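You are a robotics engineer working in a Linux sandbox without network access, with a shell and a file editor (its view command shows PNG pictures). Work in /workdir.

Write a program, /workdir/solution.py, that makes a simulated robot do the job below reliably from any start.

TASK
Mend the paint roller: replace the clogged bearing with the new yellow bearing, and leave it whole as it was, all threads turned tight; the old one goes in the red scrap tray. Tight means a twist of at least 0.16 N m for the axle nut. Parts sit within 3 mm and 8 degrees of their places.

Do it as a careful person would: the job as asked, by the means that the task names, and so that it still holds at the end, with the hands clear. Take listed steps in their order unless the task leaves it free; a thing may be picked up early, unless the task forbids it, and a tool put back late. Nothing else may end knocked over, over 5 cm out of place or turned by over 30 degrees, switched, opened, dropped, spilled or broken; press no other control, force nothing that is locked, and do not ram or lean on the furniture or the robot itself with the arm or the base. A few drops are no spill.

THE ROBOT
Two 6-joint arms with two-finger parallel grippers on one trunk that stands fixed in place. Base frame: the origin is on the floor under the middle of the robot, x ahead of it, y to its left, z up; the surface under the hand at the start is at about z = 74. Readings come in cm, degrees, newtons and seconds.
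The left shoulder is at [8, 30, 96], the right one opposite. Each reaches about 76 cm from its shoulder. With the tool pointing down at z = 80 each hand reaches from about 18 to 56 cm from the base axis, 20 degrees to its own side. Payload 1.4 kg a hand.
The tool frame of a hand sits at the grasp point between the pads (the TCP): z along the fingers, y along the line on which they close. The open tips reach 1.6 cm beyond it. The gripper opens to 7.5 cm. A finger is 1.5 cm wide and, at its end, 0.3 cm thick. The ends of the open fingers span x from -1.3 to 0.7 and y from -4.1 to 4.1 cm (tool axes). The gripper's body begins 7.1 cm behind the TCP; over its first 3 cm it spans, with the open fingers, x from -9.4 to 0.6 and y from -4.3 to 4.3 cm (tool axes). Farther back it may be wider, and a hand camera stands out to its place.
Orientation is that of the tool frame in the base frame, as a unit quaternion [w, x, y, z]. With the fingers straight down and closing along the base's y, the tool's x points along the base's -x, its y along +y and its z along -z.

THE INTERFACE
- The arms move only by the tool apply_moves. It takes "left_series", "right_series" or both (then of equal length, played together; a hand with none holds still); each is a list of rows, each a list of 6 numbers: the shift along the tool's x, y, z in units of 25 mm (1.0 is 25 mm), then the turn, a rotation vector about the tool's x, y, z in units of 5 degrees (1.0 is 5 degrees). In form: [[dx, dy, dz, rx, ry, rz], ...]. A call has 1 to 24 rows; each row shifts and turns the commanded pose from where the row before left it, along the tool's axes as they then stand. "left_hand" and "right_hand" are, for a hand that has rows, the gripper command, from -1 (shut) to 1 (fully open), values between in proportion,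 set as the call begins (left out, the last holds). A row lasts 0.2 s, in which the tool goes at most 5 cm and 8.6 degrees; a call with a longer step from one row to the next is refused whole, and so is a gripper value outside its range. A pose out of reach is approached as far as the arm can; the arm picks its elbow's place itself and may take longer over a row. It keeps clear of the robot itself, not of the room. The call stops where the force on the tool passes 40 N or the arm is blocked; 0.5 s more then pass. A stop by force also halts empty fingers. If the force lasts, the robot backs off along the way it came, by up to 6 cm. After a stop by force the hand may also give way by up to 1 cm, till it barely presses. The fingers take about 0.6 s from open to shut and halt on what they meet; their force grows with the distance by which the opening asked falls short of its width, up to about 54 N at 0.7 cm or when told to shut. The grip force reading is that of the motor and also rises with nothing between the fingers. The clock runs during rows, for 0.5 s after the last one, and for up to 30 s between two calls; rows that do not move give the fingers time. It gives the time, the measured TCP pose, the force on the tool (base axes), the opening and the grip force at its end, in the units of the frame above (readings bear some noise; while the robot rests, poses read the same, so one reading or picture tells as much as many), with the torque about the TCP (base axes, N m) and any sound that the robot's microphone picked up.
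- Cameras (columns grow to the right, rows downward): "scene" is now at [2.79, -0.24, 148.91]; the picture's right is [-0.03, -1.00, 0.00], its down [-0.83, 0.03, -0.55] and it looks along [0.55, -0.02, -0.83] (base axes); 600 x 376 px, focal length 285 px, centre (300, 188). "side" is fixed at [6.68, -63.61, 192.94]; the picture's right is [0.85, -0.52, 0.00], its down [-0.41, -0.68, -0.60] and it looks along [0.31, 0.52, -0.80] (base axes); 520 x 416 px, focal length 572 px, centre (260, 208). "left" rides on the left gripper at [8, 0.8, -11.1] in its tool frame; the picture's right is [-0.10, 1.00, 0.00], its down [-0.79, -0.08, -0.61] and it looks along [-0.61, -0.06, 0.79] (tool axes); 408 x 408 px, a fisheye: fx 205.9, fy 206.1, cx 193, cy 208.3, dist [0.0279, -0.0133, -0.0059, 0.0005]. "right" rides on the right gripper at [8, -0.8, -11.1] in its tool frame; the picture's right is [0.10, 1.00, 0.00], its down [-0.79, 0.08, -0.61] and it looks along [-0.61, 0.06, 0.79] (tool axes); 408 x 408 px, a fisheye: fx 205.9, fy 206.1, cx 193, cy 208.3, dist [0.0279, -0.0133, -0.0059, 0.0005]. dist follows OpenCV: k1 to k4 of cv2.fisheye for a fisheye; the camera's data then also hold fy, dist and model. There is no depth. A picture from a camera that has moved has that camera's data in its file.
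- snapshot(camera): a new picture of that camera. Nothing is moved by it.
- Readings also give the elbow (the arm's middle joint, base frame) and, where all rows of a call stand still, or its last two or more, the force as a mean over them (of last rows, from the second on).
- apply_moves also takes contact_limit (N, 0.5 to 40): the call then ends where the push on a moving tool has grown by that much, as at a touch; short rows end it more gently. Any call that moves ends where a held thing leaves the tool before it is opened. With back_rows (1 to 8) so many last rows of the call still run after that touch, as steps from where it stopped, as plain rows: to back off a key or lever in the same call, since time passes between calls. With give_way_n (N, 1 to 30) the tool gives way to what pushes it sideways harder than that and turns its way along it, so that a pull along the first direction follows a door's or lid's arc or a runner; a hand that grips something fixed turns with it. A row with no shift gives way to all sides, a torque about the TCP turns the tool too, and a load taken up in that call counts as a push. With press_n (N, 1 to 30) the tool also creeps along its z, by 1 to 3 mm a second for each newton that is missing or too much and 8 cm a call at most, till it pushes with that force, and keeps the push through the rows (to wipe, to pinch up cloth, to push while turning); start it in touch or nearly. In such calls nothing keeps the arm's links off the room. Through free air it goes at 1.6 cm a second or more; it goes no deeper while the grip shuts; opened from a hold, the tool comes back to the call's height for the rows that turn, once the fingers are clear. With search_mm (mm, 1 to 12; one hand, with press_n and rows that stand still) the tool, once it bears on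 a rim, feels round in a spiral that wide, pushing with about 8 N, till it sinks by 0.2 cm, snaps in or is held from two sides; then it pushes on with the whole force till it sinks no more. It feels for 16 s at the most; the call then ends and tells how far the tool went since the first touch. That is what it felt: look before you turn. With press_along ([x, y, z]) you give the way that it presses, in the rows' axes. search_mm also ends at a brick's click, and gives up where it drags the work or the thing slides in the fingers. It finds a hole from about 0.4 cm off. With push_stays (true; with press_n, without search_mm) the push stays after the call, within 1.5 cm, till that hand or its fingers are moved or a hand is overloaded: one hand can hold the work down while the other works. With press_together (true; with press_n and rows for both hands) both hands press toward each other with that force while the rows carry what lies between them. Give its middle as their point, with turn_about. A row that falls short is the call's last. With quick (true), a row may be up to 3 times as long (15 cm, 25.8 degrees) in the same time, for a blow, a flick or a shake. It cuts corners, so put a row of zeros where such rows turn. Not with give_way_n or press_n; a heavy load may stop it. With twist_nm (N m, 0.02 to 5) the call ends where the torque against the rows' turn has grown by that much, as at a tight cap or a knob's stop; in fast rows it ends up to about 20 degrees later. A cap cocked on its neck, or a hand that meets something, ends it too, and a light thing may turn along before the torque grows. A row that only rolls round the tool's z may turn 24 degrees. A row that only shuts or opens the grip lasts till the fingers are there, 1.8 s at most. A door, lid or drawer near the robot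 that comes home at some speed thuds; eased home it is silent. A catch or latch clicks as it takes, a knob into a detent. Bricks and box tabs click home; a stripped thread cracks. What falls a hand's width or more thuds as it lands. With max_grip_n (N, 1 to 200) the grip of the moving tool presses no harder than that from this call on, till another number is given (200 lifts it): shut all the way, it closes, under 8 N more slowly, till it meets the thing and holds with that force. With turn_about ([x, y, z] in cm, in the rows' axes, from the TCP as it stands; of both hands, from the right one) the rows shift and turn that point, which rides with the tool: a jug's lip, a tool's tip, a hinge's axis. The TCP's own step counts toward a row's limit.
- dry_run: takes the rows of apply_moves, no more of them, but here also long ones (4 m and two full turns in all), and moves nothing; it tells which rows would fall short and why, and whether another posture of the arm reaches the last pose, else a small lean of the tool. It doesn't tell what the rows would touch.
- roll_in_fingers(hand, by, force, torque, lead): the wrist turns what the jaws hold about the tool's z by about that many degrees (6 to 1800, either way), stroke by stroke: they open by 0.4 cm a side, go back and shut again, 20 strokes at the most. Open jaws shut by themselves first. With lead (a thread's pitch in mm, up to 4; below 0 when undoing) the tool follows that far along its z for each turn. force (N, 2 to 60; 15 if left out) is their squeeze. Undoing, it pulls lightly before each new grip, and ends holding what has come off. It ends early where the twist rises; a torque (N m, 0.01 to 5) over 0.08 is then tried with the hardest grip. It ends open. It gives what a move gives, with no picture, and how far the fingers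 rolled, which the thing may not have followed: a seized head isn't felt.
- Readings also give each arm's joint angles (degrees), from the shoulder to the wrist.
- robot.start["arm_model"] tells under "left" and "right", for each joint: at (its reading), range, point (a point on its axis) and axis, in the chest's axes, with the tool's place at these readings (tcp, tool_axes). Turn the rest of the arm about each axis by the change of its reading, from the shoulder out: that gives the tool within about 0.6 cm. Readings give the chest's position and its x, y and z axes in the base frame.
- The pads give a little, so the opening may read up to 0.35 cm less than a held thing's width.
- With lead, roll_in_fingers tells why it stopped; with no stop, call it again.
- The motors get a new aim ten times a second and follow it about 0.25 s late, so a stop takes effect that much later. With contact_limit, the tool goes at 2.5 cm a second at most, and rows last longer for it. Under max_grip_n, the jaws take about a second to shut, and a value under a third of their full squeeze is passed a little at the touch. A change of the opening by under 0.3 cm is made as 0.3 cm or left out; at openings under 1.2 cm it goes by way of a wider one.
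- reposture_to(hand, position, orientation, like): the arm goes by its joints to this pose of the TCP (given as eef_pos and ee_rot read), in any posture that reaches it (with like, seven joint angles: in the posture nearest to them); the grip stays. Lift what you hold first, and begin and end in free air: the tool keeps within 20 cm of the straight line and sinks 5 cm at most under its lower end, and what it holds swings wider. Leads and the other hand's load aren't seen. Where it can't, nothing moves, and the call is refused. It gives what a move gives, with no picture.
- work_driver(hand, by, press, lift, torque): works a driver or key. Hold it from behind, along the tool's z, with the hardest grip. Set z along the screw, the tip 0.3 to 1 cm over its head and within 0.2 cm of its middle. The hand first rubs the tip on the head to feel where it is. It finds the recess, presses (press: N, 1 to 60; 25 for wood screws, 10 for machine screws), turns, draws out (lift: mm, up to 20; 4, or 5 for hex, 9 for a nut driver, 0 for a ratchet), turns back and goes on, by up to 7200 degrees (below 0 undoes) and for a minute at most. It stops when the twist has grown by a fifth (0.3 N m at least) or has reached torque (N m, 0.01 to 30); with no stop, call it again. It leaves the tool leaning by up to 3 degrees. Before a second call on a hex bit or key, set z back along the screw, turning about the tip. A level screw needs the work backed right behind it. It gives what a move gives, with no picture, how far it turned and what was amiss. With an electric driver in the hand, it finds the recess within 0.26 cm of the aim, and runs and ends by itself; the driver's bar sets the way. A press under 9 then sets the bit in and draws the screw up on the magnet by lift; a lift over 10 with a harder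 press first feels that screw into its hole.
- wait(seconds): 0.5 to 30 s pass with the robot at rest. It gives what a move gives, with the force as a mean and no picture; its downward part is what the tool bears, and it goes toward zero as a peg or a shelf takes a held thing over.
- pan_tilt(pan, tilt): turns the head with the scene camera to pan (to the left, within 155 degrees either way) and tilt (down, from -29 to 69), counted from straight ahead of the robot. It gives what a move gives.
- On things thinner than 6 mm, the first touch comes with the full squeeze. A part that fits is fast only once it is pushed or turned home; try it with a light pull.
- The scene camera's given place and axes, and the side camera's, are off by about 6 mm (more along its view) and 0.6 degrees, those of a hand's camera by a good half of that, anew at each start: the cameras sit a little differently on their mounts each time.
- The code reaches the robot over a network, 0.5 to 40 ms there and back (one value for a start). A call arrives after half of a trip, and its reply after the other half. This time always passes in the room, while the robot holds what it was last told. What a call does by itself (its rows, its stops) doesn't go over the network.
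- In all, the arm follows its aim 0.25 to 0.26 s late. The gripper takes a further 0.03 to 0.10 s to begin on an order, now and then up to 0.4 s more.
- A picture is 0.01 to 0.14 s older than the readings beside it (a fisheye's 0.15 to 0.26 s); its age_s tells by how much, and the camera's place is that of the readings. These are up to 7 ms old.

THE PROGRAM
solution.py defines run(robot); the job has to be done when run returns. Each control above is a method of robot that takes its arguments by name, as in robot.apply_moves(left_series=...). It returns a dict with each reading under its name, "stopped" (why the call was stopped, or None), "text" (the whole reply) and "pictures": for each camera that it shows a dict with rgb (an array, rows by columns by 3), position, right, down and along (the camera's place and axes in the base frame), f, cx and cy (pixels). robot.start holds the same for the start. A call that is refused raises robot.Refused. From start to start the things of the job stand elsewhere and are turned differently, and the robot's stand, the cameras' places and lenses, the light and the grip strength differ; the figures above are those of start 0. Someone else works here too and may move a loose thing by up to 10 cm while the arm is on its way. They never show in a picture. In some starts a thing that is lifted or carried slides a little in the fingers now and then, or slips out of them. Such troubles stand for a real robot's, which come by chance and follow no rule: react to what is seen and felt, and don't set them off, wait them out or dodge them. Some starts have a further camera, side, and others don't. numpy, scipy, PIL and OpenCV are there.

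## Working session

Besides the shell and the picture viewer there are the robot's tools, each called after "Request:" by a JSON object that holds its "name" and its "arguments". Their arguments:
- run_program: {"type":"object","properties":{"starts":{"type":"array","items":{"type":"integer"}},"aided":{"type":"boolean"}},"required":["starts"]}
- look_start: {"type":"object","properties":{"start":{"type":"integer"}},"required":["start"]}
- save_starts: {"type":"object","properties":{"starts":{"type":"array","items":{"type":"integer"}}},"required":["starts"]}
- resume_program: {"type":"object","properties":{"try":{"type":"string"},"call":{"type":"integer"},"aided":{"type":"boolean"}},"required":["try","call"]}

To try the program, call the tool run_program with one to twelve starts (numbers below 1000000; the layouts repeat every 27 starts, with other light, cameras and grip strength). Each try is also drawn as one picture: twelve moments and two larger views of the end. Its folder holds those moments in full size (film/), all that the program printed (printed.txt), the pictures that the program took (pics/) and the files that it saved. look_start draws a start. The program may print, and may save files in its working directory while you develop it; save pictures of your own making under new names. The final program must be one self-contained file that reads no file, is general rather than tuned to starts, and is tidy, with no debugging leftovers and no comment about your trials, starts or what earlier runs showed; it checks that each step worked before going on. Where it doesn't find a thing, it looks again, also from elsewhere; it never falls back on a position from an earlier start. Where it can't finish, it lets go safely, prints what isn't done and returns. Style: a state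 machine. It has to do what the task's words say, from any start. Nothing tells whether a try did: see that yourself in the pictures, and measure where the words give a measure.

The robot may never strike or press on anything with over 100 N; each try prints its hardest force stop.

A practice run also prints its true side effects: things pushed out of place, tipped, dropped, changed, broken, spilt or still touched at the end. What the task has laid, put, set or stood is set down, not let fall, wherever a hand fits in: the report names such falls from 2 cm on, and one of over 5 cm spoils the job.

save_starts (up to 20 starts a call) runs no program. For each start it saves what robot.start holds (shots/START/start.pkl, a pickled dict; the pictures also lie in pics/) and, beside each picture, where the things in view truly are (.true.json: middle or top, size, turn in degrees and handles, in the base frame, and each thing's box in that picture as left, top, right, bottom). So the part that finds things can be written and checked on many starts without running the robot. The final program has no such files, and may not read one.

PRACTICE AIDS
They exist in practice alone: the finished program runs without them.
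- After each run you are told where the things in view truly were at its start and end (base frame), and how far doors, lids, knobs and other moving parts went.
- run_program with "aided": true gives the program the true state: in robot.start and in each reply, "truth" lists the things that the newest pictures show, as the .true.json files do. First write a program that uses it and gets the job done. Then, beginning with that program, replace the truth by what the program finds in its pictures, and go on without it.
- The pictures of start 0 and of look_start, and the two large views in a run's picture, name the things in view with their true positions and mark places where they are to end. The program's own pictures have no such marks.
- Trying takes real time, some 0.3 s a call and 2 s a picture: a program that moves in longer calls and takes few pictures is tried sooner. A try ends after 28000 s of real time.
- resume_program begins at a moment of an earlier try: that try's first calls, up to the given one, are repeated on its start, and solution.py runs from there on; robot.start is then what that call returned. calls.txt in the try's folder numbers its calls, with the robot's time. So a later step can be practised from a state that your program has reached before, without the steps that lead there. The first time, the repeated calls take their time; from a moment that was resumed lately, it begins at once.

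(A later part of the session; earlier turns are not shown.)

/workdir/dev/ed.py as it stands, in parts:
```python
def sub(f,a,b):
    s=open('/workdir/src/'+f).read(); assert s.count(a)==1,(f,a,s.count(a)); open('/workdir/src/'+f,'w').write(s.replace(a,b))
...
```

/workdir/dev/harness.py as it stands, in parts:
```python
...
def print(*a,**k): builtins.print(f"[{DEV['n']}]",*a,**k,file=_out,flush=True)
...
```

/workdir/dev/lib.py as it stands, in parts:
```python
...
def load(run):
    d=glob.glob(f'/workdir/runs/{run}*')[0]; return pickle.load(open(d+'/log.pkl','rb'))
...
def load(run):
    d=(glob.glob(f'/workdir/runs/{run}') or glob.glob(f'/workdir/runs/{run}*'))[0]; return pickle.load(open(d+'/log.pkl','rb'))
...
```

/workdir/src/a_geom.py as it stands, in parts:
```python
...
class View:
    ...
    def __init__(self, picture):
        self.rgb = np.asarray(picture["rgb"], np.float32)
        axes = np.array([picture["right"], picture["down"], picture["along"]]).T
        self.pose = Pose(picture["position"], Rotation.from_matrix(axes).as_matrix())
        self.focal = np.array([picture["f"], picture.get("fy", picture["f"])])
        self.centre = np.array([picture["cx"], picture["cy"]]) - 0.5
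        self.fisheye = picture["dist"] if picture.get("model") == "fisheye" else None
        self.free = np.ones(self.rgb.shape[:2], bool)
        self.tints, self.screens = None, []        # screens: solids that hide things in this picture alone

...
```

```bash
cd /workdir; cat src/f_job.py
```

```text
# ---------------------------------------------------------------- the job

THREAD = 0.87                    # how far the nut rises till it is off
STROKE = 150.0                   # the wrist's turn, in degrees, between two grips of the nut
RISE = 0.15 * STROKE / 360       # the nut's way in a stroke
TIGHT, TIGHT_ENOUGH = 0.34, 0.28       # twists as they are read, with up to 0.1 N m of the wrist's own friction
CENTRED = 0.17                   # how far from the axle the sleeve may be seen
MOST_TROUBLES = 12


class Job:
    """The state machine: each state is a method that returns the next one."""

    def __init__(self, robot):
        self.link, self.bench = Link(robot), Bench()
        self.hands = [Hand(self.link, side, self.bench) for side in ("left", "right")]
        self.hand = None                   # the one that works on the roller
        self.threaded, self.tight, self.rounds = True, False, 0
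        self.misplaced = None              # a part on the axle that has to be put on anew
        self.reserved = {}
        self.entry = None                  # where, from the plate's middle, parts have been found to go on the axle

    def run(self):
        state, troubles = self.survey, 0
        while state:
            try:
                state = state()
            except (Trouble, np.linalg.LinAlgError) as trouble:
                print(f"Trouble: {trouble}.")
                troubles += 1
                state = self.recover if troubles <= MOST_TROUBLES else self.give_up

    def choose(self):
        """Picks the next step by what is on the axle."""
        bench = self.bench
        if bench.stack != bench.mended[:len(bench.stack)] or self.misplaced in bench.stack:
            return self.unscrew if bench.stack[-1] is bench.nut else self.take_off
        if bench.stack != bench.mended:
            return self.put_on
        if not self.tight:
            return self.screw_on
        return self.finish if bench.in_tray else self.scrap

    # -- finding things

    def survey(self):
        for hand in self.hands:
            hand.stand_by()
        for pan, tilt in ((0, 55), (-30, 58), (30, 58), (-60, 58), (60, 58), (0, 40)):
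            self.link.call("pan_tilt", pan=pan, tilt=tilt)
            self.link.call("wait", seconds=0.5)
            view = self.link.view("scene")
            board = find_board(view, lambda pose: sum((hand.body(pose) for hand in self.hands), []))
            if board:
                break
        else:
            raise Trouble("the work board is nowhere in sight")
        for hand in self.hands:
            hand.board = board
        view.pose = board.inv @ view.pose
        self.bench.tray = find_tray(view, [])
        self.hand = max(self.hands, key=lambda hand: hand.plan_grasp(self.bench.nut)[1])
        self.use(self.hand)
        return self.search

    def use(self, hand):
        """Gets the other hand out of the way, and this one ready."""
        for other in self.hands:
            if other is not hand:
                other.park()
        hand.state[hand.PLATE] = self.hand.state[hand.PLATE]
        if not hand.calibrated:
            hand.calibrate(np.zeros(3) if hand is self.hand else np.array([4.0, -44.0, 0.0]))
        return hand

    def lookouts(self):
        """Views of the board, one after another, from more and more places."""
        for roll in (0, 60, -60):
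            for y in (-14, -28, 0):
                yield self.hand, self.use(self.hand).overlook(np.array([4.0, y, 0.0]), roll)
        for hand in self.hands:
            if hand is not self.hand:
                for y in (-28, -42):
                    yield hand, self.use(hand).overlook(np.array([4.0, y, 0.0]))

    def search(self):
        """Finds the parts whose places are not known."""
        lost = [part for part in self.bench.parts if part.pose is None]
        for hand, view in self.lookouts() if lost else ():
            for part in lost:
                part.pose = part.pose or hand.spot(part, view)
            if all(part.pose for part in lost):
                break
        for part in lost:
            if part.pose is None:
                raise Trouble(f"the {part.name} is nowhere in sight")
        return self.choose if self.reserved else self.reserve

    def seen_on_axle(self, part):
        """Looks from above, from up to three sides, whether a part is the top one on the axle."""
        hand, bench = self.use(self.hand), self.bench
        heights = [part.pose.p[2] if part.pose else part.seat + THREAD * (part is bench.nut)]
        for roll in (0, 50, -50):
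            view, sights = hand.overlook(np.zeros(3), roll), []
            for height in (part.seat, HUB_TOP) if part is bench.sleeve else heights:
                part.pose = upright(*hand.plate.p[:2], height)
                sights.append((hand.measure(part, view, 0.13), part.pose))
            agreement, part.pose = max(sights, key=lambda sight: sight[0])
            if agreement:
                if part is bench.sleeve and part.pose.p[2] > part.seat:
                    self.misplaced = part
                return True
        part.pose = None
        return False

    def inspect(self):
        """Checks what is known against fresh views: a part may have been moved, or have fallen on the axle."""
        bench, stack = self.bench, self.bench.stack
        self.use(self.hand).doubt_plate()
        self.hand.overlook(np.zeros(3))
        for part in stack:
            part.pose = upright(*self.hand.plate.p[:2], part.pose.p[2])
        for part in bench.parts:
            if part.pose is None and len(stack) < 4 and part.seat == bench.mended[len(stack)].seat and self.seen_on_axle(part):
                stack.append(part)
                self.threaded = part is bench.nut
        while stack and not self.seen_on_axle(stack[-1]):
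            stack.pop()
            self.tight = False
        view = self.hand.overlook(np.array([4.0, -14.0, 0.0]))
        for part in bench.parts:
            if part.pose and part not in stack and not (part is bench.clogged and bench.in_tray):
                if not self.hand.measure(part, view):
                    part.pose = None
        return self.search

    # -- when something has gone wrong

    def empty(self, hand):
        """Sets down what a hand holds, or notes that it is gone, and lifts the hand clear."""
        bench, part = self.bench, hand.held
        if part and hand.grips(part):
            if hand.from_axle(hand.pose @ hand.grip) < 2:
                self.lift_clear(hand)
            return self.put_aside(hand)
        if part:
            part.pose = hand.held = None
            bench.stack = [other for other in bench.stack if other is not part]
        if hand.opening == 0:
            hand.release(max(hand.width + 1.0, part.opening if part else 0))
        below = ABOVE_AXLE + 2 - hand.pose.p[2]
        if hand.calibrated and below > 0:
            with suppress(Trouble):
                hand.move(hand.pose.shifted((below if hand.from_axle(hand.pose) < 3.5 else 3) * UP), speed=0.8)

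    def recover(self):
        if self.hand is None or not self.hand.calibrated:
            return self.survey
        if self.threaded and self.hand.held is self.bench.nut:
            self.hand.held = None
        for hand in self.hands:
            self.empty(hand)
        return self.inspect

    def give_up(self):
        bench = self.bench
        for hand in self.hands if self.hand else ():
            for step in (self.empty, Hand.lower_and_open, Hand.park):
                with suppress(Trouble, np.linalg.LinAlgError):
                    step(hand)
        undone = [f"the {part.name} is not on the axle" for part in bench.mended if part not in bench.stack]
        undone += ["the nut is not tightened"] * (not self.tight) + ["the clogged bearing is not in the tray"] * (not bench.in_tray)
        print("Not done:", "; ".join(undone) or "the hands are not parked")

    # -- loose parts

    def room_at(self, spots, part):
        """The share that spots have of the room that a part needs; the hand needs much of it beside tall things."""
        bench = self.bench
        things = [(self.hand.plate((x, 0, 0)), 2.0, 4.0 if x and part.wall else 9.0) for x in range(0, 20, 3)]
        things += [(bench.tray.p, 8.0, 3.5)] if bench.tray else []
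        for other in bench.parts:
            place = self.reserved.get(other) if other in bench.stack else other.pose and other.pose.p
            if other is not part and place is not None:
                together = {part, other} in ({bench.sleeve, bench.new}, {bench.sleeve, bench.clogged})
                things.append((place, other.radius, 9.0 if together else 3.5))
        return np.min([(np.linalg.norm((spots - place)[:, :2], axis=1) - radius - part.radius) / gap
                       for place, radius, gap in things], axis=0)

    def spots_for(self, hand, part, grip, receiver=None, lean=None):
        """The places on the board that a hand, and a receiver with that lean, can reach; the best first."""
        spots = level_grid((BOARD[0] + 3, 15, -44, PLATE[2] - 3.9), 1.0).reshape(-1, 3)
        spots = spots[(spots[:, 0] > BOARD[0] + 1 + part.pieces[0][0]) & (hand.distance(spots) < hand.span(grip))]
        far = np.linalg.norm(spots, axis=1)
        if receiver not in (None, hand):
            far = np.maximum(hand.distance(spots), receiver.distance(spots))
        if receiver:
            far = far + (80 if receiver is hand else 20) * (receiver.distance(spots) > receiver.span(part.grip(lean)))
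        room = self.room_at(spots, part)
        return spots[np.argsort(far / 80 - np.minimum(room, 1.0) + 9 * (room < 0.25))]

    def receiver_of(self, part):
        return (self.scrapper(), 30) if part is self.bench.clogged else ()

    def reserve(self):
        """Shares out the room on the board among the parts that will come off."""
        for part in self.bench.stack * 4:
            for spot in self.spots_for(self.hand, part, part.grip(), *self.receiver_of(part))[:1]:
                self.reserved[part] = spot
        return self.choose

    def put_aside(self, hand, receiver=None, lean=None):
        """Sets the held part down on the best place that the hand, and a receiver with that lean, get well at."""
        part = hand.held
        spots = self.spots_for(hand, part, hand.grip, *((receiver, lean) if receiver else self.receiver_of(part)))
        spots = spots[self.room_at(spots, part) > 0.15][:80]
        for least, taker in ((0.4, receiver), (0.05, receiver), (0.05, None)):
            for spot in spots:
                if hand.plan_release(part, spot, hand.grip)[1] > least:
                    if not taker or taker.plan_release(part, spot, part.grip(lean))[1] > least:
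                        return hand.set_down(spot)
        raise Trouble(f"there is no free place for the {part.name}")

    def fetch(self, part, hand, leans):
        """Picks up a loose part; if it is out of that hand's reach, it is first moved nearer."""
        for _ in range(3):
            lean, score = hand.best_lean(part, leans)
            if score >= 0:
                return self.use(hand).pick_up(part, lean)
            farther = (30, 40) if part.wall else (10, 25, 40)
            options = [(*h.best_lean(part, (part.lean, *farther)), h) for h in (hand, *self.hands)]
            lean, score, helper = max(options, key=lambda option: min(option[1], 0.2))
            self.use(helper).pick_up(part, lean)
            self.put_aside(helper, hand, leans[-1])
        raise Trouble(f"the {part.name} cannot be brought within reach")

    # -- the nut

    def at_nut(self, angle, rise=0.0):
        """The tool's pose on the nut, at an angle from the middle of the wrist's range."""
        nut = self.bench.nut
        return upright(*nut.pose.p + rise * UP, self.hand.outward(nut.pose.p) + angle) @ nut.grip().inv

    def turn_wrist(self, to, rise=(0.0, 0.0), step=7.5, **options):
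        """Turns the hand about the nut to an angle, in rows of `step` degrees, going from one height to another."""
        hand = self.hand
        now = wrapped(heading_of(hand.tool_at(hand.aim)) - hand.outward(self.bench.nut.pose.p))
        hand.move(*[self.at_nut(*row) for row in np.linspace((now, rise[0]), (to, rise[1]), int(abs(to - now) / step) + 2)],
                  speed=2.7, **options)

    def regrip_nut(self, angle, force=HARD_GRIP):
        hand, nut = self.hand, self.bench.nut
        hand.set_opening(nut.width + 1.3)
        self.turn_wrist(angle, (0.5, 0.5))
        hand.move(self.at_nut(angle, 0.1), speed=0.2, rest=0)
        hand.settle(self.at_nut(angle), 0.12, 0.1)
        hand.shut(force)
        if not hand.grips(nut):
            raise Trouble("the fingers missed the nut")

    def measure_nut(self):
        """Corrects the nut's place by sight; returns its height over its seat, by its parallax against the end bearing."""
        hand, nut, below = self.hand, self.bench.nut, self.bench.end_bearing
        view, z = hand.look(), nut.pose.p[2]
        if hand.measure(below, view):
            pose, agreement, _ = nut.fit(view, upright(*below.pose.p[:2], z), (0.04, 0.04, 0.4, 0.3, 0.3), [])
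            z = pose.p[2] if agreement > 0.6 else z
        nut.pose.p[2] = np.clip((nut.pose.p[2] + z) / 2, nut.seat, nut.seat + THREAD + 0.1)
        hand.measure(nut, view)
        return z - nut.seat

    def nut_is_free(self):
        """A light pull tells whether the nut has left its thread."""
        hand = self.hand
        tool, before = hand.tool_at(hand.aim), hand.pose.p[2]
        hand.move(tool.shifted(0.7 * UP), speed=0.4)
        free = hand.pose.p[2] - before > 0.3
        if not free:
            hand.move(tool)
        return free

    def unscrew(self):
        hand, nut = self.hand, self.bench.nut
        self.threaded, self.tight = True, False
        hand.approach(nut)
        for count in range(36):
            self.regrip_nut(-STROKE / 2)
            self.turn_wrist(STROKE / 2, (0, RISE))
            nut.pose = nut.pose.shifted(RISE * UP)
            if nut.pose.p[2] > nut.seat + THREAD + 0.03 and count % 2 == 0:
                nut.pose.p[2] = nut.seat + THREAD + 0.04
                hand.hold(nut)
                if self.nut_is_free():
                    self.threaded = False
                    return self.set_aside
                hand.held = None
            if count % 4 == 3:
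                self.measure_nut()
        raise Trouble("the nut does not come off")

    def screw_on(self):
        """Runs the nut down to its seat, stroke by stroke, in a light grip that slips before the twist gets high."""
        hand, nut = self.hand, self.bench.nut
        self.threaded, spare = True, 2
        if hand.held:
            hand.held, nut.pose = None, upright(*nut.pose.p[:2], nut.seat + THREAD - 0.1)
        else:
            hand.approach(nut)
            self.regrip_nut(STROKE / 2, LIGHT_GRIP)
        for count in range(26):
            watch = {"step": 5.0, "twist_nm": 0.25} if nut.pose.p[2] < nut.seat + 0.15 else {}
            try:
                self.turn_wrist(-STROKE / 2, (-0.1, -0.1 - RISE), **watch)
            except Stopped:
                break
            spare -= nut.pose.p[2] < nut.seat + RISE
            nut.pose.p[2] = max(nut.pose.p[2] - RISE, nut.seat)
            if spare < 0 or (watch and hand.reading("ft_torque")[2] > 0.22):
                break
            if count % 2 == 0:
                self.measure_nut()
            self.regrip_nut(STROKE / 2, LIGHT_GRIP)
        return self.tighten

    def tighten(self):
        """Turns the nut by small steps till the twist is there, or till the fingers roll over its corners."""
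        hand, nut, most = self.hand, self.bench.nut, 0.0
        hand.release(nut.width + 1.3)
        hand.move(hand.pose.shifted(0.6 * UP), speed=0.3)
        self.measure_nut()
        self.regrip_nut(20)
        for angle in np.arange(18.5, -20, -1.5):
            self.turn_wrist(angle)
            twist = hand.reading("ft_torque")[2]
            most = max(most, twist)
            if most > TIGHT or most > max(TIGHT_ENOUGH, twist + 0.1):
                break
        hand.let_go(nut, nut.pose)
        if most < TIGHT_ENOUGH:
            self.rounds += 1
            if self.rounds % 5 == 0:
                raise Trouble("the nut does not get tight")
        elif self.measure_nut() > 0.4:
            self.misplaced = nut
            raise Trouble("the nut has jammed above its seat")
        else:
            self.tight = True
            return self.centre_sleeve
        return self.choose

    def centre_sleeve(self):
        """The sleeve has play round the core: where it is seen off the axle, a soft pinch moves it back."""
        hand, sleeve, nut = self.hand, self.bench.sleeve, self.bench.nut
        for _ in range(3):
            view = hand.look()
            if not (hand.measure(nut, view) and hand.measure(sleeve, view)):
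                raise Trouble("the sleeve or the nut is not seen on the axle")
            x, y, _ = sleeve.pose.p - nut.pose.p
            if np.hypot(x, y) < CENTRED:
                break
            angle = (np.degrees(np.arctan2(y, x)) - hand.outward(nut.pose.p)) % 180 - 90
            hand.set_opening(7.5)
            self.turn_wrist(angle, (2.5, 2.5))
            hand.move(self.at_nut(angle, -3.5), speed=0.6)
            hand.settle(self.at_nut(angle, -3.6), 0.06, 0.3)
            hand.shut(SOFT_GRIP)
            hand.release(7.5)
            hand.move(self.at_nut(angle, 2.5), speed=0.8)
        return self.choose

    # -- taking the roller apart

    def take_off(self):
        part = self.bench.stack[-1]
        self.hand.take(part, higher=0.2 if part is self.bench.end_bearing else 0.0)
        return self.set_aside

    def lift_clear(self, hand):
        """Lifts the held part along the axle till it is seen above it."""
        part, heading = hand.held, heading_of(hand.pose)
        if part.wall and (hand.pose @ hand.grip).p[2] < HUB_TOP:
            hand.carry(upright(*hand.plate.p[:2], HUB_TOP + 2, heading), 0.4)
            hand.held_pose()
        for _ in range(3):
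            hand.carry(upright(*hand.plate.p[:2], ABOVE_AXLE, heading), 0.5)
            if hand.held_pose().p[2] > AXLE_TOP + 0.5:
                self.bench.stack = [other for other in self.bench.stack if other is not part]
                self.misplaced = None if part is self.misplaced else self.misplaced
                return
        raise Trouble(f"the {part.name} does not come off the axle")

    def set_aside(self):
        self.lift_clear(self.hand)
        self.put_aside(self.hand)
        return self.choose

    # -- putting it together

    def slip_over(self, place, edge, heading):
        """Lowers the held part past an edge at that height; where it catches, it lifts and tries beside. Returns where."""
        hand = self.hand
        through = edge - (0.22 if hand.held is self.bench.nut else 0.4)
        for count in range(28):
            spot = place + 0.07 * np.sqrt(count) * np.array([np.cos(2.4 * count), np.sin(2.4 * count)])
            if hand.tap(upright(*spot, edge, heading), 1.0 if hand.held.wall else 0.8) < through:
                return spot
        raise Trouble(f"the {hand.held.name} does not go on")

    def put_on(self):
        """Fetches the next part and threads it on the axle; the sleeve also has to go over the bearing's hub."""
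        hand, bench = self.hand, self.bench
        part = bench.mended[len(bench.stack)]
        self.fetch(part, hand, (part.lean,))
        heading, score = hand.plan_axle(part, hand.grip)
        if score < 0:
            raise Trouble(f"the {part.name} lies badly in the fingers")
        hand.travel(upright(*hand.plate.p[:2], ABOVE_AXLE, heading) @ hand.grip.inv)
        hand.held_pose()
        place = hand.plate.p[:2]
        if part is bench.sleeve:
            place = upright(*place, 0, heading)(-CORE)[:2]
            hand.align(upright(*place, AXLE_TOP + 1.0, heading), 0.3, 2)
            hand.carry(upright(*place, HUB_TOP + 1.2, heading))
            hand.held_pose()
            self.slip_over(place, HUB_TOP, heading)
        else:
            if self.entry is None:
                self.entry = 0.1 * unit((hand.shoulder - hand.plate.p)[:2])
            self.entry = self.slip_over(place + self.entry, AXLE_TOP, heading) - place
        bench.stack.append(part)
        return self.screw_on if part is bench.nut else self.seat

    def seat(self):
        """Lowers the held part to its seat, lets go, and checks that it sits there.

        The core may stick on a hub, short of its seat; the end bearing, which the axle guides, then presses it home.
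        """
        hand, bench, part = self.hand, self.bench, self.hand.held
        goal = upright(*hand.plate.p[:2], part.seat, heading_of(hand.pose))
        if part is bench.sleeve:
            goal = goal @ Pose(-CORE / 2)
        above, short = (0.9, 0.3) if part is bench.end_bearing else (0.4, 0.85)
        for _ in range(3):
            hand.carry(goal.shifted((above + 0.2) * UP), 0.4)
            hand.align(goal.shifted(above * UP), 0.1, 2)
            hand.carry(goal.shifted(-0.35 * UP), 0.2)
            if part is bench.end_bearing and hand.held_pose().p[2] > part.seat + 0.2:
                hand.press(goal)
            if hand.held_pose().p[2] < part.seat + short:
                break
        else:
            self.misplaced = bench.sleeve if part is bench.end_bearing else None
            raise Trouble(f"the {part.name} does not get down to its seat")
        hand.let_go(part, goal)
        if not hand.measure(part, hand.look()):
            raise Trouble(f"the {part.name} is not seen on its seat")
        return self.choose

    # -- the scrap

    def scrapper(self):
        """The hand that is nearer to the tray."""
        tray = self.bench.tray.p if self.bench.tray else np.array([9.0, BOARD[2], 0.0])
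        return min(self.hands, key=lambda hand: hand.distance(tray))

    def locate_tray(self, hand):
        bench = self.bench
        point = bench.tray.p if bench.tray else np.array([9.0, BOARD[2] + 8, 0.0])
        for roll, y in ((0, 0), (50, 0), (-50, 0), (0, 12)):
            tray = find_tray(hand.overlook(point + (0, y, 0), roll), hand.solids(bench.tray))
            if tray:
                bench.tray = tray
                return
        raise Trouble("the scrap tray is nowhere in sight")

    def tray_is_there(self, hand):
        view, ring = hand.look(), self.bench.tray(4 * circle(30) + TRAY_FLOOR * UP)
        ring = ring[view.sees(ring, hand.solids(self.bench.tray))]
        return len(ring) > 0 and view.look_up(red(*tints(view)), view.project(ring)).mean() > 0.75

    def lay_in_tray(self, hand):
        bench = self.bench
        self.fetch(bench.clogged, hand, (10, 25, 35))
        for _ in range(3):
            hand.bring_over(bench.tray(TRAY_FLOOR * UP))
            if self.tray_is_there(hand):
                break
            self.locate_tray(hand)
        hand.set_down(bench.tray(TRAY_FLOOR * UP), 0.15)

    def scrap(self):
        bench, hand = self.bench, self.scrapper()
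        for _ in range(3):
            self.locate_tray(self.use(hand))
            bench.in_tray = inset(TRAY, bench.tray.inv(bench.clogged.pose.p)) > bench.clogged.radius
            if bench.in_tray:
                return self.choose
            self.lay_in_tray(hand)
        raise Trouble("the clogged bearing is not seen in the tray")

    def finish(self):
        for hand in self.hands:
            hand.park()
        print("Done: the roller is whole with its new bearing, the nut is tight, and the clogged bearing is in the tray.")


def run(robot):
    Job(robot).run()
```

```bash
cd /workdir; cat dev/expo.py; cat dev/lib.py | head -80; cat dev/harness.py; sed -n 1,200p dev/mock.py
```

```text
exec(open('/workdir/dev/lib.py').read())
def shot(n):
    S=pickle.load(open(f'/workdir/shots/{n}/start.pkl','rb'))
    T={t['name']:t for f in sorted(glob.glob(f'/workdir/shots/{n}/pics/*.true.json')) for t in json.load(open(f))['things']}
    return S,true_board({'truth':list(T.values())})
STARTS=sorted(int(d.split('/')[-1]) for d in glob.glob('/workdir/shots/*'))
if __name__=='__main__':
  rows=[]
  for n in STARTS:
    S,B=shot(n)
    for cam in('scene','left','right'):
        v=View(S['pictures'][cam]); v.rgb=np.asarray(S['pictures'][cam]['rgb'],np.float32); v.pose=B.inv@v.pose
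        if cam!='scene': v.free=hand_mask(v,Pose(S[cam+'_eef_pos'],Rotation.from_quat(np.roll(S[cam+'_ee_rot'],-1)).as_matrix()).inv@B@v.pose,7.5)
        g=level_grid((-6,24,-43,-6),1).reshape(-1,3); g=g[v.sees(g,[])]
        w=np.median(v.look_up(v.rgb,v.project(g)),0) if len(g)>50 else np.full(3,np.nan)
        px=v.rgb[v.free]; f=v.rgb.mean(2); noise=np.median(abs(f-blur(f,1))[v.free]); sharp=np.percentile(abs(f-blur(f,1))[v.free],99)
        rows.append((n,cam,w,np.percentile(px.mean(1),75),px.mean(0),noise,sharp))
  for cam in('scene','left','right'):
    R=[r for r in rows if r[1]==cam]; R.sort(key=lambda r:r[3]); print(cam,len(R))
    for r in R[:6]+[R[len(R)//2]]+R[-4:]: print('  ',r[0],'wood',r[2],'p75 %.0f'%r[3],'mean',r[4].round(),'noise %.1f sharp %.0f'%r[5:7])
    c=np.array([np.log(r[2][2]/r[2][0]) for r in R]); k=np.argsort(c); print('  cast b/r',[(R[i][0],round(c[i],2)) for i in k[:4]],np.nanmedian(c),[(R[i][0],round(c[i],2)) for i in k[np.isfinite(c[k])][-4:]])
import sys,pickle,glob,json
for f in sorted(glob.glob('/workdir/src/*.py')): exec(open(f).read())
from PIL import Image, ImageDraw
np.set_printoptions(precision=2, suppress=True, linewidth=220)
def load(run):
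    d=glob.glob(f'/workdir/runs/{run}*')[0]; return pickle.load(open(d+'/log.pkl','rb'))
def looks(L):
    out=[]; pic=None
    for x in L['log']:
        if x[0]=='call' and x[1]=='snapshot': pic=x
        if x[0]=='look':
            v=View(pic[3]['pictures'][x[1]]); v.read=v.pose; m=x[2]; v.pose=Pose(*m['pose']); v.tool=Pose(*m['tool']); v.n=m['n']; v.width=m['width']; v.agreement=m['agree']; v.side=x[1]
            v.truth=pic[3].get('truth',[]); v.mount=v.tool.inv@v.pose; v.free=hand_mask(v,v.mount,v.width); v.meta=m; out.append(v)
    return out
def true_board(start):
    T={t['name']:t for t in start['truth']}; b=T['roller work board']; R=turn([0,0,b['yaw']+90])
    return Pose(np.r_[b['centre'][:2],74.9]+R@[-9,26,0],R)
def rect(v,origin,ex,ey,half=3.2,res=.02,grid=.5):
    t=np.arange(-half,half+1e-6,res); P=np.array(origin,float)+t[None,:,None]*np.array(ex)+t[::-1,None,None]*np.array(ey)
    px=v.project(P).astype(np.float32); im=cv2.remap(v.rgb,px[...,0],px[...,1],cv2.INTER_CUBIC).clip(0,255).astype(np.uint8)
    n=len(t)
    if grid:
        for g in np.arange(-int(half/grid),int(half/grid)+1)*grid:
            k=int(round((g+half)/res)); w=3 if abs(g-round(g))>.01 else 6
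            im[n//2-w:n//2+w,k]=(0,255,0); im[k,n//2-w:n//2+w]=(0,255,0)
    return im
def plan(v,c,**k): return rect(v,c,(1,0,0),(0,1,0),**k)
def elev(v,c,**k):
    d=np.array(c)-v.pose.p; d[2]=0; d=unit(d); return rect(v,c,np.cross(d,UP),UP,**k)
def tile(ims,cols,path='/tmp/m.png',labels=None):
    h=max(i.shape[0] for i in ims); w=max(i.shape[1] for i in ims); W=np.zeros((h*((len(ims)+cols-1)//cols),w*min(cols,len(ims)),3),np.uint8)
    for k,i in enumerate(ims):
        i=np.ascontiguousarray(i).clip(0,255).astype(np.uint8)
        if labels: cv2.putText(i,str(labels[k]),(3,12),0,.4,(0,255,0))
        W[(k//cols)*h:(k//cols)*h+i.shape[0],(k%cols)*w:(k%cols)*w+i.shape[1]]=i
    Image.fromarray(W).save(path)
NAMES={'nut':'axle nut','end bearing':'black end','sleeve':'sleeve','core':'core','clogged bearing':'clogged','new bearing':'new yellow'}
def truths(v,B,parts):
    """true poses (upright approximations; tilt reported) of parts in a view"""
    out={}
    for p in parts:
        for t in v.truth:
            if NAMES[p.name] in t['name'] and 'centre' in t: out[p.name]=(Pose(B.inv(t['centre'])-p.height/2*UP),t['tilt'])
    return out
def runs(pat): return sorted(d.split('/')[-1] for d in glob.glob(f'/workdir/runs/{pat}') if glob.glob(d+'/log.pkl'))
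def load(run):
    d=(glob.glob(f'/workdir/runs/{run}') or glob.glob(f'/workdir/runs/{run}*'))[0]; return pickle.load(open(d+'/log.pkl','rb'))
def overlay(v,scale=1.3,parts=True):
    im=cv2.resize(v.rgb.clip(0,255).astype(np.uint8),None,fx=scale,fy=scale,interpolation=cv2.INTER_CUBIC)
    def dots(P,c):
        P=P[v.sees(P,[])]
        for x,y in (v.project(P)+.5)*scale-.5: cv2.circle(im,(int(round(x)),int(round(y))),0 if scale<1.6 else 1,c,-1)
    dots(slab_edges(BOARD,BOARD_EDGE_Z,.7,v.pose.p)[0],(255,0,255)); dots(slab_edges(PLATE,PLATE_EDGE_Z,.4,v.pose.p)[0],(0,255,255))
    if parts:
        for p in roller_parts():
            if p.name in v.meta['parts']:
                g=Pose(*v.meta['parts'][p.name]); dots(g(p.edges(g.inv(v.pose.p))[0][::2]),(0,255,0))
    return im

# ---- dev harness
import pickle, time, traceback, builtins, functools
np.set_printoptions(precision=2, suppress=True, linewidth=220)
LOG=[]; DEV={'truth':[],'B':None,'n':0,'depth':0}
_out=open('out.txt','w')
def print(*a,**k): builtins.print(f"[{DEV['n']}]",*a,**k,file=_out,flush=True)
def pexc(): print(traceback.format_exc())
_call=Link.call
def _logged(self,name,**k):
    r=_call(self,name,**k); DEV['n']+=1; LOG.append(('call',name,k,r))
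    if name=='snapshot': DEV['truth']=r.get('truth',[])
    if r.get('stopped'): print('STOPPED',r['stopped'])
    for l in r.get('text','').split('\n'):
        if 'sound' in l.lower() or 'heard' in l.lower(): print('SOUND',l)
    return r
Link.call=_logged
_look=Arm.take_view
def _look2(self,*a,**k):
    v=_look(self,*a,**k)
    parts={p.name:(p.pose.p.copy(),p.pose.R.copy()) for p in self.bench.parts if p.pose is not None}
    LOG.append(('look',self.side,dict(pose=(v.pose.p,v.pose.R),tool=(v.tool.p,v.tool.R),agree=v.agreement,width=self.width,state=self.state.copy(),n=DEV['n'],parts=parts,held=self.held and self.held.name),None))
    if v.agreement<0.6: print('   low board agreement',round(v.agreement,2))
    return v
Arm.take_view=_look2
NAMES={'nut':'axle nut','end bearing':'black end','sleeve':'sleeve','core':'core','clogged bearing':'clogged','new bearing':'new yellow'}
def true_of(part):
    for t in DEV['truth']:
        if NAMES[part.name] in t['name'] and 'centre' in t: return DEV['B'].inv(t['centre']),t['tilt'],t['foot_top_z'][0]-74.9
_fit=Part.fit
def _fit2(self,view,guess,*a,**k):
    r=_fit(self,view,guess,*a,**k); t=true_of(self) if DEV['B'] else None
    c=r[0]((0,0,self.height/2))
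    print('     fit',self.name,r[0].p,'tilt %.1f'%angle_between(r[0].R[:,2],UP),'moved',r[0].p-guess.p,'agree %.2f col %.2f'%r[1:3],*(('| err',c-t[0],'tilt',t[1],'foot %.1f'%t[2]) if t else ()))
    return r
Part.fit=_fit2
def trace(cls,*names):
    for name in names:
        def wrap(f,name=name):
            @functools.wraps(f)
            def g(self,*a,**k):
                print(' '*DEV['depth']+name,*[x.name if isinstance(x,Part) else x.p if isinstance(x,Pose) else x.side if isinstance(x,Arm) else x for x in a])
                DEV['depth']+=1
                try: return f(self,*a,**k)
                finally: DEV['depth']-=1
            return g
        if hasattr(cls,name): setattr(cls,name,wrap(getattr(cls,name)))
def after(cls,*names):
    for name in names:
        def wrap(f,name=name):
            def g(self,*a,**k):
                r=f(self,*a,**k); show(self if isinstance(self,Arm) else self.hand,'    after '+name); return r
            return g
        if hasattr(cls,name): setattr(cls,name,wrap(getattr(cls,name)))
def true_board(start):
    T={t['name']:t for t in start['truth']}; b=T['roller work board']; R=turn([0,0,b['yaw']+90])
    return Pose(np.r_[b['centre'][:2],74.9]+R@[-9,26,0],R)
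def show(a,tag=''):
    p=a.pose@a.grip if a.held else a.pose; print(tag,'part' if a.held else 'tcp',p.p,'lag',(a.command-a.read_joints()).round(1),'F',a.reading('wrist_force'),'T',a.reading('ft_torque'),'w',a.width,a.reading('finger_force'))
def devsave(robot): pickle.dump({'start':robot.start,'log':LOG},open('log.pkl','wb'))
trace(Job,'survey','search','recover','fetch','locate_tray','unscrew','take_off','set_aside','inspect','give_up','seat','put_on','slip_over','screw_on','tighten','centre_sleeve','scrap','finish')
trace(Hand,'press','calibrate','park','approach','set_down','let_go','align','travel')
after(Hand,'shut','carry','tap'); after(Job,'turn_wrist','nut_is_free')
def result(cls,*names):
    for name in names:
        def wrap(f,name=name):
            def g(self,*a,**k):
                r=f(self,*a,**k); print('    =',name,np.round(r,2) if isinstance(r,(float,np.ndarray)) else r); return r
            return g
        setattr(cls,name,wrap(getattr(cls,name)))
result(Hand,'approach','tap'); result(Job,'measure_nut','tray_is_there','seen_on_axle','slip_over')
_fin=Job.finish
def _fin2(self):
    r=_fin(self)
    if DEV['B']:
        self.link.call('pan_tilt',pan=0,tilt=55); self.link.view('scene'); truth_line(self)
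        for t in DEV['truth']:
            if 'frame' in t['name'] or 'core' in t['name'] or 'tray' in t['name']: print('   TRUE',t['name'],DEV['B'].inv(t['centre']))
    return r
Job.finish=_fin2
_settle=Arm.settle
def _settle2(self,pose,*a,**k):
    n=DEV['n']; e0=(self.pose@(a[2] if len(a)>2 else Pose())).step_to(pose); e=_settle(self,pose,*a,**k); print('      settle',DEV['n']-n,'calls',e0[:3],'->',e[:3],'%.1f deg'%np.linalg.norm(e[3:])); return e
Arm.settle=_settle2
_ft=find_tray
def find_tray(*a):
    r=_ft(*a); t=[t for t in DEV['truth'] if t['name']=='red scrap tray']
    print('   tray',r and (r.p,turn_of(r.R)[2].round(1)),t and DEV['B'].inv(t[0]['centre'])); return r
_cal=Hand.calibrate
def _cal2(self,*a):
    _cal(self,*a); print('   state',self.state[:6],'mount',self.given_mounts[0].step_to(self.true_mount))
Hand.calibrate=_cal2
def truth_line(self):
    for p in self.bench.parts:
        t=true_of(p)
        if t: print('   TRUE',p.name,t[0],'tilt',t[1],'foot %.1f'%t[2],'| believed',p.pose and p.pose.p)
_rec=Job.recover
def _rec2(self):
    if DEV['B']: self.link.view('scene'); truth_line(self)
    return _rec(self)
Job.recover=_rec2
def run(robot):
    try:
        if 'truth' in robot.start: DEV['B']=true_board(robot.start)
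        Job(robot).run()
    except Exception: pexc()
    finally: devsave(robot)
# mock.py START [fault ...]: runs the job's logic on ideal kinematics with a toy world (no pictures)
import sys,time,traceback
exec(open('/workdir/dev/lib.py').read())
def mock(n,faults=(),seed=None):
    rnd=np.random.default_rng(seed)
    S=pickle.load(open(f'/workdir/shots/{n}/start.pkl','rb'))
    T={t['name']:t for f in sorted(glob.glob(f'/workdir/shots/{n}/pics/*.true.json')) for t in json.load(open(f))['things']}
    B=true_board({'truth':list(T.values())})
    if seed is not None: B=B.nudged(np.r_[rnd.normal(0,.5,2),rnd.normal(0,.2),0,0,rnd.normal(0,.7)])
    W={p.name:upright(0,0,p.seat) for p in roller_parts()}; PT={p.name:p for p in roller_parts()}
    W['new bearing']=upright(*B.inv(T['new yellow bearing']['centre'])[:2],0) if 'new yellow bearing' in T else upright(2,-21,0)
    off={s:rnd.normal(0,1,6)*[.5,.5,.3,1.8,1.6,2.2]*(seed is not None) for s in('left','right')}
    class R:
        start=S; n=0; reply=dict(S); held={}; nut=0.0; on=True; lifts=0
        class Refused(Exception): pass
        K={s:Kinematics(S,s) for s in('left','right')}
        q={s:np.array(S[s+'_joint angles'])[REAL_JOINTS] for s in K}; c=dict(q); cmd={}
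        def wait(s,**k): return s.reply
        pan_tilt=wait
        def snapshot(s,camera): return dict(pictures=S['pictures'])
        def apply_moves(s,**k):
            s.n+=1; side='left' if 'left_series' in k else 'right'; K=s.K[side]; r=s.reply=dict(s.reply); r['stopped']=None
            tool=B.inv@K.pose(s.q[side]+off[side]); g=k.get(side+'_hand')
            if g is not None:
                if g>-1:
                    r[side+'_width']=(g+1)*3.75
                    if side in s.held:
                        nm,_=s.held.pop(side); p=W[nm].p
                        z=(14+min(s.nut,.87) if nm=='nut' else PT[nm].seat) if np.hypot(*p[:2])<1 else .4 if p[1]<-46 else 0
                        if p[2]-z>.8: print('  FELL',nm,p)
                        W[nm]=upright(*p[:2]*(z<1)+(rnd.normal(0,.2,2) if seed is not None and z==0 else 0),z)
                elif side not in s.held:
                    r[side+'_width']=0.0
                    for nm,p in W.items():
                        d=tool(PAD)-p.p
                        if abs(np.hypot(*d[:2])-PT[nm].wall)<.8 and abs(d[2]-PT[nm].pinch)<.55: s.held[side]=(nm,tool.inv@p); r[side+'_width']=PT[nm].width
            r[side+'_ft_torque']=[0,0,0]
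            for row in k[side+'_series']:
                assert np.linalg.norm(row[:3])<=2.001 and np.linalg.norm(row[3:])<=8.6/5+1e-3
                s.cmd[side]=s.cmd.get(side,K.pose(s.q[side]))@Pose(np.array(row[:3])*2.5,turn(np.array(row[3:])*5))
                s.c[side]=K.solve(s.cmd[side],s.c[side])[0]; f=Arm.FRICTION*.9; s.q[side]=np.clip(s.q[side],s.c[side]-f,s.c[side]+f)
                new=B.inv@K.pose(s.q[side]+off[side]); assert s.q[side][3]<88.5,s.q[side]
                if side in s.held:
                    nm,g=s.held[side]; was=W[nm].p[2]; W[nm]=new@g
                    if nm=='nut' and np.hypot(*W[nm].p[:2])<1 and W[nm].p[2]<15.8:
                        s.nut=min(s.nut+wrapped(heading_of(new)-heading_of(tool))*.15/360,.9)
                        if s.nut<.86: W[nm]=upright(0,0,14+max(s.nut,0))
                        if s.nut<0:
                            r[side+'_ft_torque']=[0,0,-s.nut*50]
                            if 'twist_nm' in k and -s.nut*50>.2: r['stopped']='torque grew'; s.cmd.pop(side); break
                    if was<PT[nm].seat*(np.hypot(*W[nm].p[:2])<1)+1.2<=W[nm].p[2]:
                        s.lifts+=1
                        if f'drop{s.lifts}' in faults:
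                            s.held.pop(side); p=W[nm].p; r[side+'_width']=0.0; r['stopped']='held thing left'; s.cmd.pop(side)
                            W[nm]=upright(0,0,14.87 if nm=='nut' else PT[nm].seat) if np.hypot(*p[:2])<1 else upright(p[0]+1,p[1]-1,0); break
                tool=new
            P=K.pose(s.q[side]); x,y,z,w=Rotation.from_matrix(P.R).as_quat(); a=np.zeros(7); a[REAL_JOINTS]=s.q[side]
            r[side+'_eef_pos']=P.p; r[side+'_ee_rot']=[w,x,y,z]; r[side+'_joint angles']=a
            return r
    class V: pass
    def take_view(self,solids):
        self.state[:6]=off[self.side]; v=V(); v.tool=self.pose; v.pose=v.tool@self.mount; v.agreement=.9; return v
    def fit(self,view,guess,spread,solids=(),pivot=0):
        t=W[self.name]; ok=np.linalg.norm(t.p-guess.p)<.5+3*max(spread[:3]); return (Pose(t.p,turn(np.cross(guess.R[:,2],t.R[:,2])*57.3)@guess.R) if ok else guess),.9*ok,.9*ok
    Arm.take_view=take_view; Arm.calibrate_mount=lambda s:True; Part.fit=fit; Part.likely_places=lambda s,v,so:[W[s.name].p]
    G=globals(); G['find_board']=lambda *a:B; G['find_tray']=lambda *a:upright(8,-51.5,0); Job.tray_is_there=lambda s,h:True
    def settle(self,pose,within=0,height=0,tip=Pose(),tries=0):
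        q=self.joints_for(pose@tip.inv)[0]; self.play([q]); r.q[self.side]=q; self.play([],1); self.aim=self.read_joints(); return np.zeros(6)
    Arm.settle=settle
    r=R(); job=Job(r); log=[]
    def shove(nm):
        for _ in range(200):
            a=rnd.uniform(0,7); p=W[nm].p+rnd.uniform(3,10)*np.array([np.cos(a),np.sin(a),0]); rad=PT[nm].radius
            if inset(BOARD,p)>rad+.3 and inset(PLATE,p)<-rad-1 and inset((3,13,-56.5,-46.5),p)<-rad-1 and all(np.linalg.norm((p-q.p)[:2])>rad+PT[k].radius+1 for k,q in W.items() if k!=nm):
                log.append(f'MOVED {nm[:3]} {p[0]:.1f},{p[1]:.1f}'); W[nm]=upright(*p); return
    G['print']=lambda *a,**k: log.append('{'+' '.join(map(str,a))[:70].replace('Trouble: ','').replace('the ','')+'}') if not str(a[0]).startswith('Done') else log.append('DONE')
    for name in('set_down','approach'):
        for h in job.hands:
            def wrap(f=getattr(h,name),name=name,h=h):
                def g(*a,**k):
                    if name=='set_down': log.append(f'{h.side[0]}:{h.held.name[:3]}>{a[0][0]:.0f},{a[0][1]:.0f}')
                    elif f'move_{a[0].name[:3]}' in faults and a[0] not in job.bench.stack: faults.remove(f'move_{a[0].name[:3]}'); shove(a[0].name)
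                    return f(*a,**k)
                return g
            setattr(h,name,wrap())
    t=time.time(); faults0=list(faults)
    try: job.run()
    except Exception: traceback.print_exc()
    del G['print']; print('OK ' if 'DONE' in log else 'BAD',n,seed,faults0,job.hand.side,r.n,'calls %.0fs'%(time.time()-t),' '.join(log),'|',' '.join('%.1f'%p.p[2] for p in W.values()))
HARD=(2,3,11,12,13,21,21,23,26)
if sys.argv[1]=='stress':
    starts=sorted(int(d.split('/')[-1]) for d in glob.glob('/workdir/shots/*'))
    for seed in (range(int(sys.argv[2]),int(sys.argv[3])) if ',' not in sys.argv[2] else [int(x) for x in sys.argv[2].split(',') if x]):
        g=np.random.default_rng(seed+10**6); n=g.choice(starts if g.random()<.5 else [n for n in starts if n%27 in HARD]); f=[]
        if g.random()<.85: f.append('move_'+g.choice(['new','sle','end','nut','clo']))
        if g.random()<.15: f.append('drop%d'%g.integers(1,12))
        mock(int(n),f,seed); sys.stdout.flush()
else:
    for a in sys.argv[1].split(','): mock(int(a),list(sys.argv[2:]))
```

```bash
cd /workdir; python3 dev/expo.py; cat > /tmp/p80.py <<'E'
exec(open('/workdir/dev/lib.py').read())
for r in ['036_start53','036_start51','036_start42','036_start66','036_start93']:
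    L=load(r); d={}
    for x in L['log']:
        if x[0]=='call' and x[1]=='snapshot':
            c=x[2]['camera']; d.setdefault(c,[]).append(np.percentile(np.asarray(x[3]['pictures'][c]['rgb']).mean(2),80))
    print(r,{c:(round(np.percentile(np.asarray(L['start']['pictures'][c]['rgb']).mean(2),80)),np.percentile(v,[0,10,50,90,100]).round()) for c,v in d.items()})
E
python3 /tmp/p80.py
```

```text
scene 160
   248 wood [110.  91.  58.] p75 127 mean [98. 92. 77.] noise 1.0 sharp 26
   219 wood [139. 120.  84.] p75 128 mean [108. 105.  90.] noise 1.7 sharp 55
   265 wood [137. 111.  78.] p75 130 mean [105.  96.  83.] noise 2.3 sharp 49
   15 wood [138. 118.  82.] p75 132 mean [115. 112.  97.] noise 1.8 sharp 43
   93 wood [131. 104.  63.] p75 133 mean [113. 100.  75.] noise 2.0 sharp 54
   19 wood [133. 107.  74.] p75 134 mean [105.  95.  81.] noise 1.6 sharp 53
   212 wood [135. 115.  83.] p75 162 mean [115. 112. 101.] noise 1.7 sharp 56
   225 wood [177. 141.  94.] p75 190 mean [150. 134. 109.] noise 1.8 sharp 44
   232 wood [176. 145. 107.] p75 194 mean [145. 136. 122.] noise 2.2 sharp 77
   11 wood [192. 153. 104.] p75 194 mean [156. 138. 112.] noise 2.7 sharp 73
   249 wood [214. 174. 122.] p75 237 mean [179. 167. 146.] noise 1.2 sharp 47
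  cast b/r [(221, np.float32(-0.83)), (230, np.float32(-0.79)), (120, np.float32(-0.78)), (17, np.float32(-0.74))] -0.57031596 [(233, np.float32(-0.41)), (31, np.float32(-0.41)), (234, np.float32(-0.39)), (278, np.float32(-0.35))]
left 160
   51 wood [135. 116. 100.] p75 103 mean [96. 84. 67.] noise 1.2 sharp 25
   245 wood [99. 85. 58.] p75 106 mean [87. 85. 72.] noise 0.9 sharp 11
   256 wood [nan nan nan] p75 116 mean [102.  98.  81.] noise 1.6 sharp 23
   288 wood [158. 139. 122.] p75 125 mean [116. 104.  84.] noise 1.9 sharp 21
   93 wood [nan nan nan] p75 127 mean [124. 108.  80.] noise 1.5 sharp 18
   251 wood [162.  143.5 107. ] p75 129 mean [119. 109.  86.] noise 1.3 sharp 14
   94 wood [nan nan nan] p75 165 mean [153. 135. 111.] noise 1.5 sharp 21
   214 wood [194. 167. 125.] p75 208 mean [175. 167. 149.] noise 1.7 sharp 25
   266 wood [209. 166. 108.] p75 210 mean [193. 171. 135.] noise 1.6 sharp 23
   206 wood [179. 148. 101.] p75 210 mean [174. 169. 149.] noise 1.4 sharp 26
   236 wood [209. 176. 127.] p75 226 mean [194. 181. 156.] noise 1.3 sharp 24
  cast b/r [(17, np.float64(-0.73)), (241, np.float64(-0.71)), (204, np.float64(-0.7)), (285, np.float64(-0.69))] -0.500119537115097 [(211, np.float64(-0.26)), (22, np.float64(-0.26)), (292, np.float64(-0.23)), (234, np.float64(-0.02))]
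right 160
   53 wood [60. 48. 31.] p75 59 mean [55. 48. 39.] noise 1.2 sharp 11
   94 wood [110.  90.  62.] p75 99 mean [108.  96.  76.] noise 0.8 sharp 17
   201 wood [119.  98.  68.] p75 109 mean [116. 104.  82.] noise 1.2 sharp 21
   202 wood [124. 103.  71.] p75 112 mean [123. 110.  86.] noise 1.3 sharp 29
   229 wood [132. 106.  71.] p75 116 mean [129. 112.  86.] noise 1.3 sharp 13
   25 wood [129. 106.  72.] p75 125 mean [119. 106.  85.] noise 1.6 sharp 22
   221 wood [155. 130.  90.] p75 172 mean [147. 134. 111.] noise 1.2 sharp 39
   259 wood [210. 181. 132.] p75 210 mean [192. 177. 151.] noise 1.2 sharp 26
   49 wood [224. 180. 132.] p75 218 mean [194. 172. 146.] noise 0.7 sharp 16
   11 wood [217. 181. 135.] p75 222 mean [195. 177. 150.] noise 1.2 sharp 41
   203 wood [252. 224. 174.] p75 251 mean [221. 203. 180.] noise 1.4 sharp 25
  cast b/r [(280, np.float32(-0.74)), (120, np.float32(-0.73)), (283, np.float32(-0.67)), (293, np.float32(-0.67))] -0.48027283 [(22, np.float32(-0.31)), (292, np.float32(-0.3)), (12, np.float32(-0.28)), (278, np.float32(-0.28))]
036_start53 {'scene': (161, array([159., 159., 159., 159., 159.])), 'left': (159, array([116., 126., 155., 167., 180.])), 'right': (60, array([48., 54., 61., 67., 72.]))}
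036_start51 {'scene': (150, array([150., 150., 150., 150., 150.])), 'left': (105, array([ 94., 104., 125., 138., 146.])), 'right': (159, array([125., 127., 153., 164., 170.]))}
036_start42 {'scene': (186, array([179., 179., 179., 180., 180.])), 'left': (186, array([123., 138., 165., 176., 190.])), 'right': (181, array([137., 142., 169., 180., 184.]))}
036_start66 {'scene': (166, array([167., 167., 168., 168., 168.])), 'right': (148, array([135., 146., 160., 190., 214.]))}
036_start93 {'scene': (144, array([148., 149., 151., 151., 152.])), 'right': (132, array([127., 136., 150., 181., 202.]))}
```

```bash
cd /workdir; cat dev/ed.py; cat dev/rp.py; cat dev/replay.py; cp -r src old/src_037; python3 - <<'E'
exec(open('/workdir/dev/ed.py').read())
sub('a_geom.py','''        self.rgb = np.asarray(picture["rgb"], np.float32)
''','''        level = np.percentile(np.mean(picture["rgb"], 2), 80) + 1          # cameras differ widely in their exposure
        self.rgb = np.float32(picture["rgb"] * (np.clip(level, 140, 185) / level))
''')
E
grep -n "level = " src/a_geom.py; sed -i 's/        pan_tilt=wait/        pan_tilt=reposture_to=wait/' dev/mock.py
```

```text
def sub(f,a,b):
    s=open('/workdir/src/'+f).read(); assert s.count(a)==1,(f,a,s.count(a)); open('/workdir/src/'+f,'w').write(s.replace(a,b))
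def cut(f,a,b,new):
    s=open('/workdir/src/'+f).read(); assert s.count(a)==1,(f,a,s.count(a)); i=s.index(a); j=s.index(b,i); open('/workdir/src/'+f,'w').write(s[:i]+new+s[j:])
# rp.py: replay(run, upto, setup) runs a run's own program on its logged replies; setup(G) may patch it
import sys,pickle,os
class Done(BaseException): pass
def replay(run,upto,setup):
    d='/workdir/runs/'+run; L=pickle.load(open(d+'/log.pkl','rb')); calls=[x for x in L['log'] if x[0]=='call']
    os.makedirs('/tmp/rp',exist_ok=True); os.chdir('/tmp/rp')
    G={'__name__':'sol'}; exec(open(d+'/solution.py').read(),G)
    class R:
        start=L['start']; n=0
        class Refused(Exception): pass
        def __getattr__(s,name):
            def f(**k):
                if s.n>=min(upto,len(calls)): raise Done
                x=calls[s.n]; assert x[1]==name,(s.n,name,x[1]); s.n+=1; return x[3]
            return f
    r=R()
    if 'truth' in r.start: G['DEV']['B']=G['true_board'](r.start)
    job=G['Job'](r); setup(G,r,job)
    try: job.run()
    except Done: pass
    return G,job
# replay.py RUN call [call..] : replays a run's own program on its logged replies, freezes the job just before call+1
import sys,pickle,os
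exec(open('/workdir/dev/freeze.py').read())
d='/workdir/runs/'+sys.argv[1]; want=sorted(map(int,sys.argv[2:])); L=pickle.load(open(d+'/log.pkl','rb')); calls=[x for x in L['log'] if x[0]=='call']
os.makedirs('/tmp/rp',exist_ok=True); os.chdir('/tmp/rp'); os.makedirs('/workdir/frozen',exist_ok=True)
G={'__name__':'sol'}; exec(open(d+'/solution.py').read(),G)
class Done(BaseException): pass
class R:
    start=L['start']; n=0
    class Refused(Exception): pass
    def __getattr__(s,name):
        def f(**k):
            x=calls[s.n]; assert x[1]==name,(s.n,name,x[1]); s.n+=1; return x[3]
        return f
r=R(); G['DEV']['B']=G['true_board'](r.start); job=G['Job'](r)
def hook(cls,name):
    f=getattr(cls,name)
    def g(self,*a,**k):
        if r.n in want:
            pickle.dump({'job':freeze(job,G),'start':{k:v for k,v in r.start.items()},'n':r.n},open(f'/workdir/frozen/{sys.argv[1]}_{r.n}.pkl','wb')); print('frozen',r.n,'before',name); want.remove(r.n)
            if not want: raise Done
        return f(self,*a,**k)
    setattr(cls,name,g)
for n in('take_off','set_aside','seat','slip_over','put_on','screw_on','tighten','scrap','unscrew','regrip_nut'): hook(G['Job'],n)
for n in('set_down','align','approach','travel'): hook(G['Hand'],n)
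try: job.run()
except Done: pass
168:        level = np.percentile(np.mean(picture["rgb"], 2), 80) + 1          # cameras differ widely in their exposure
```

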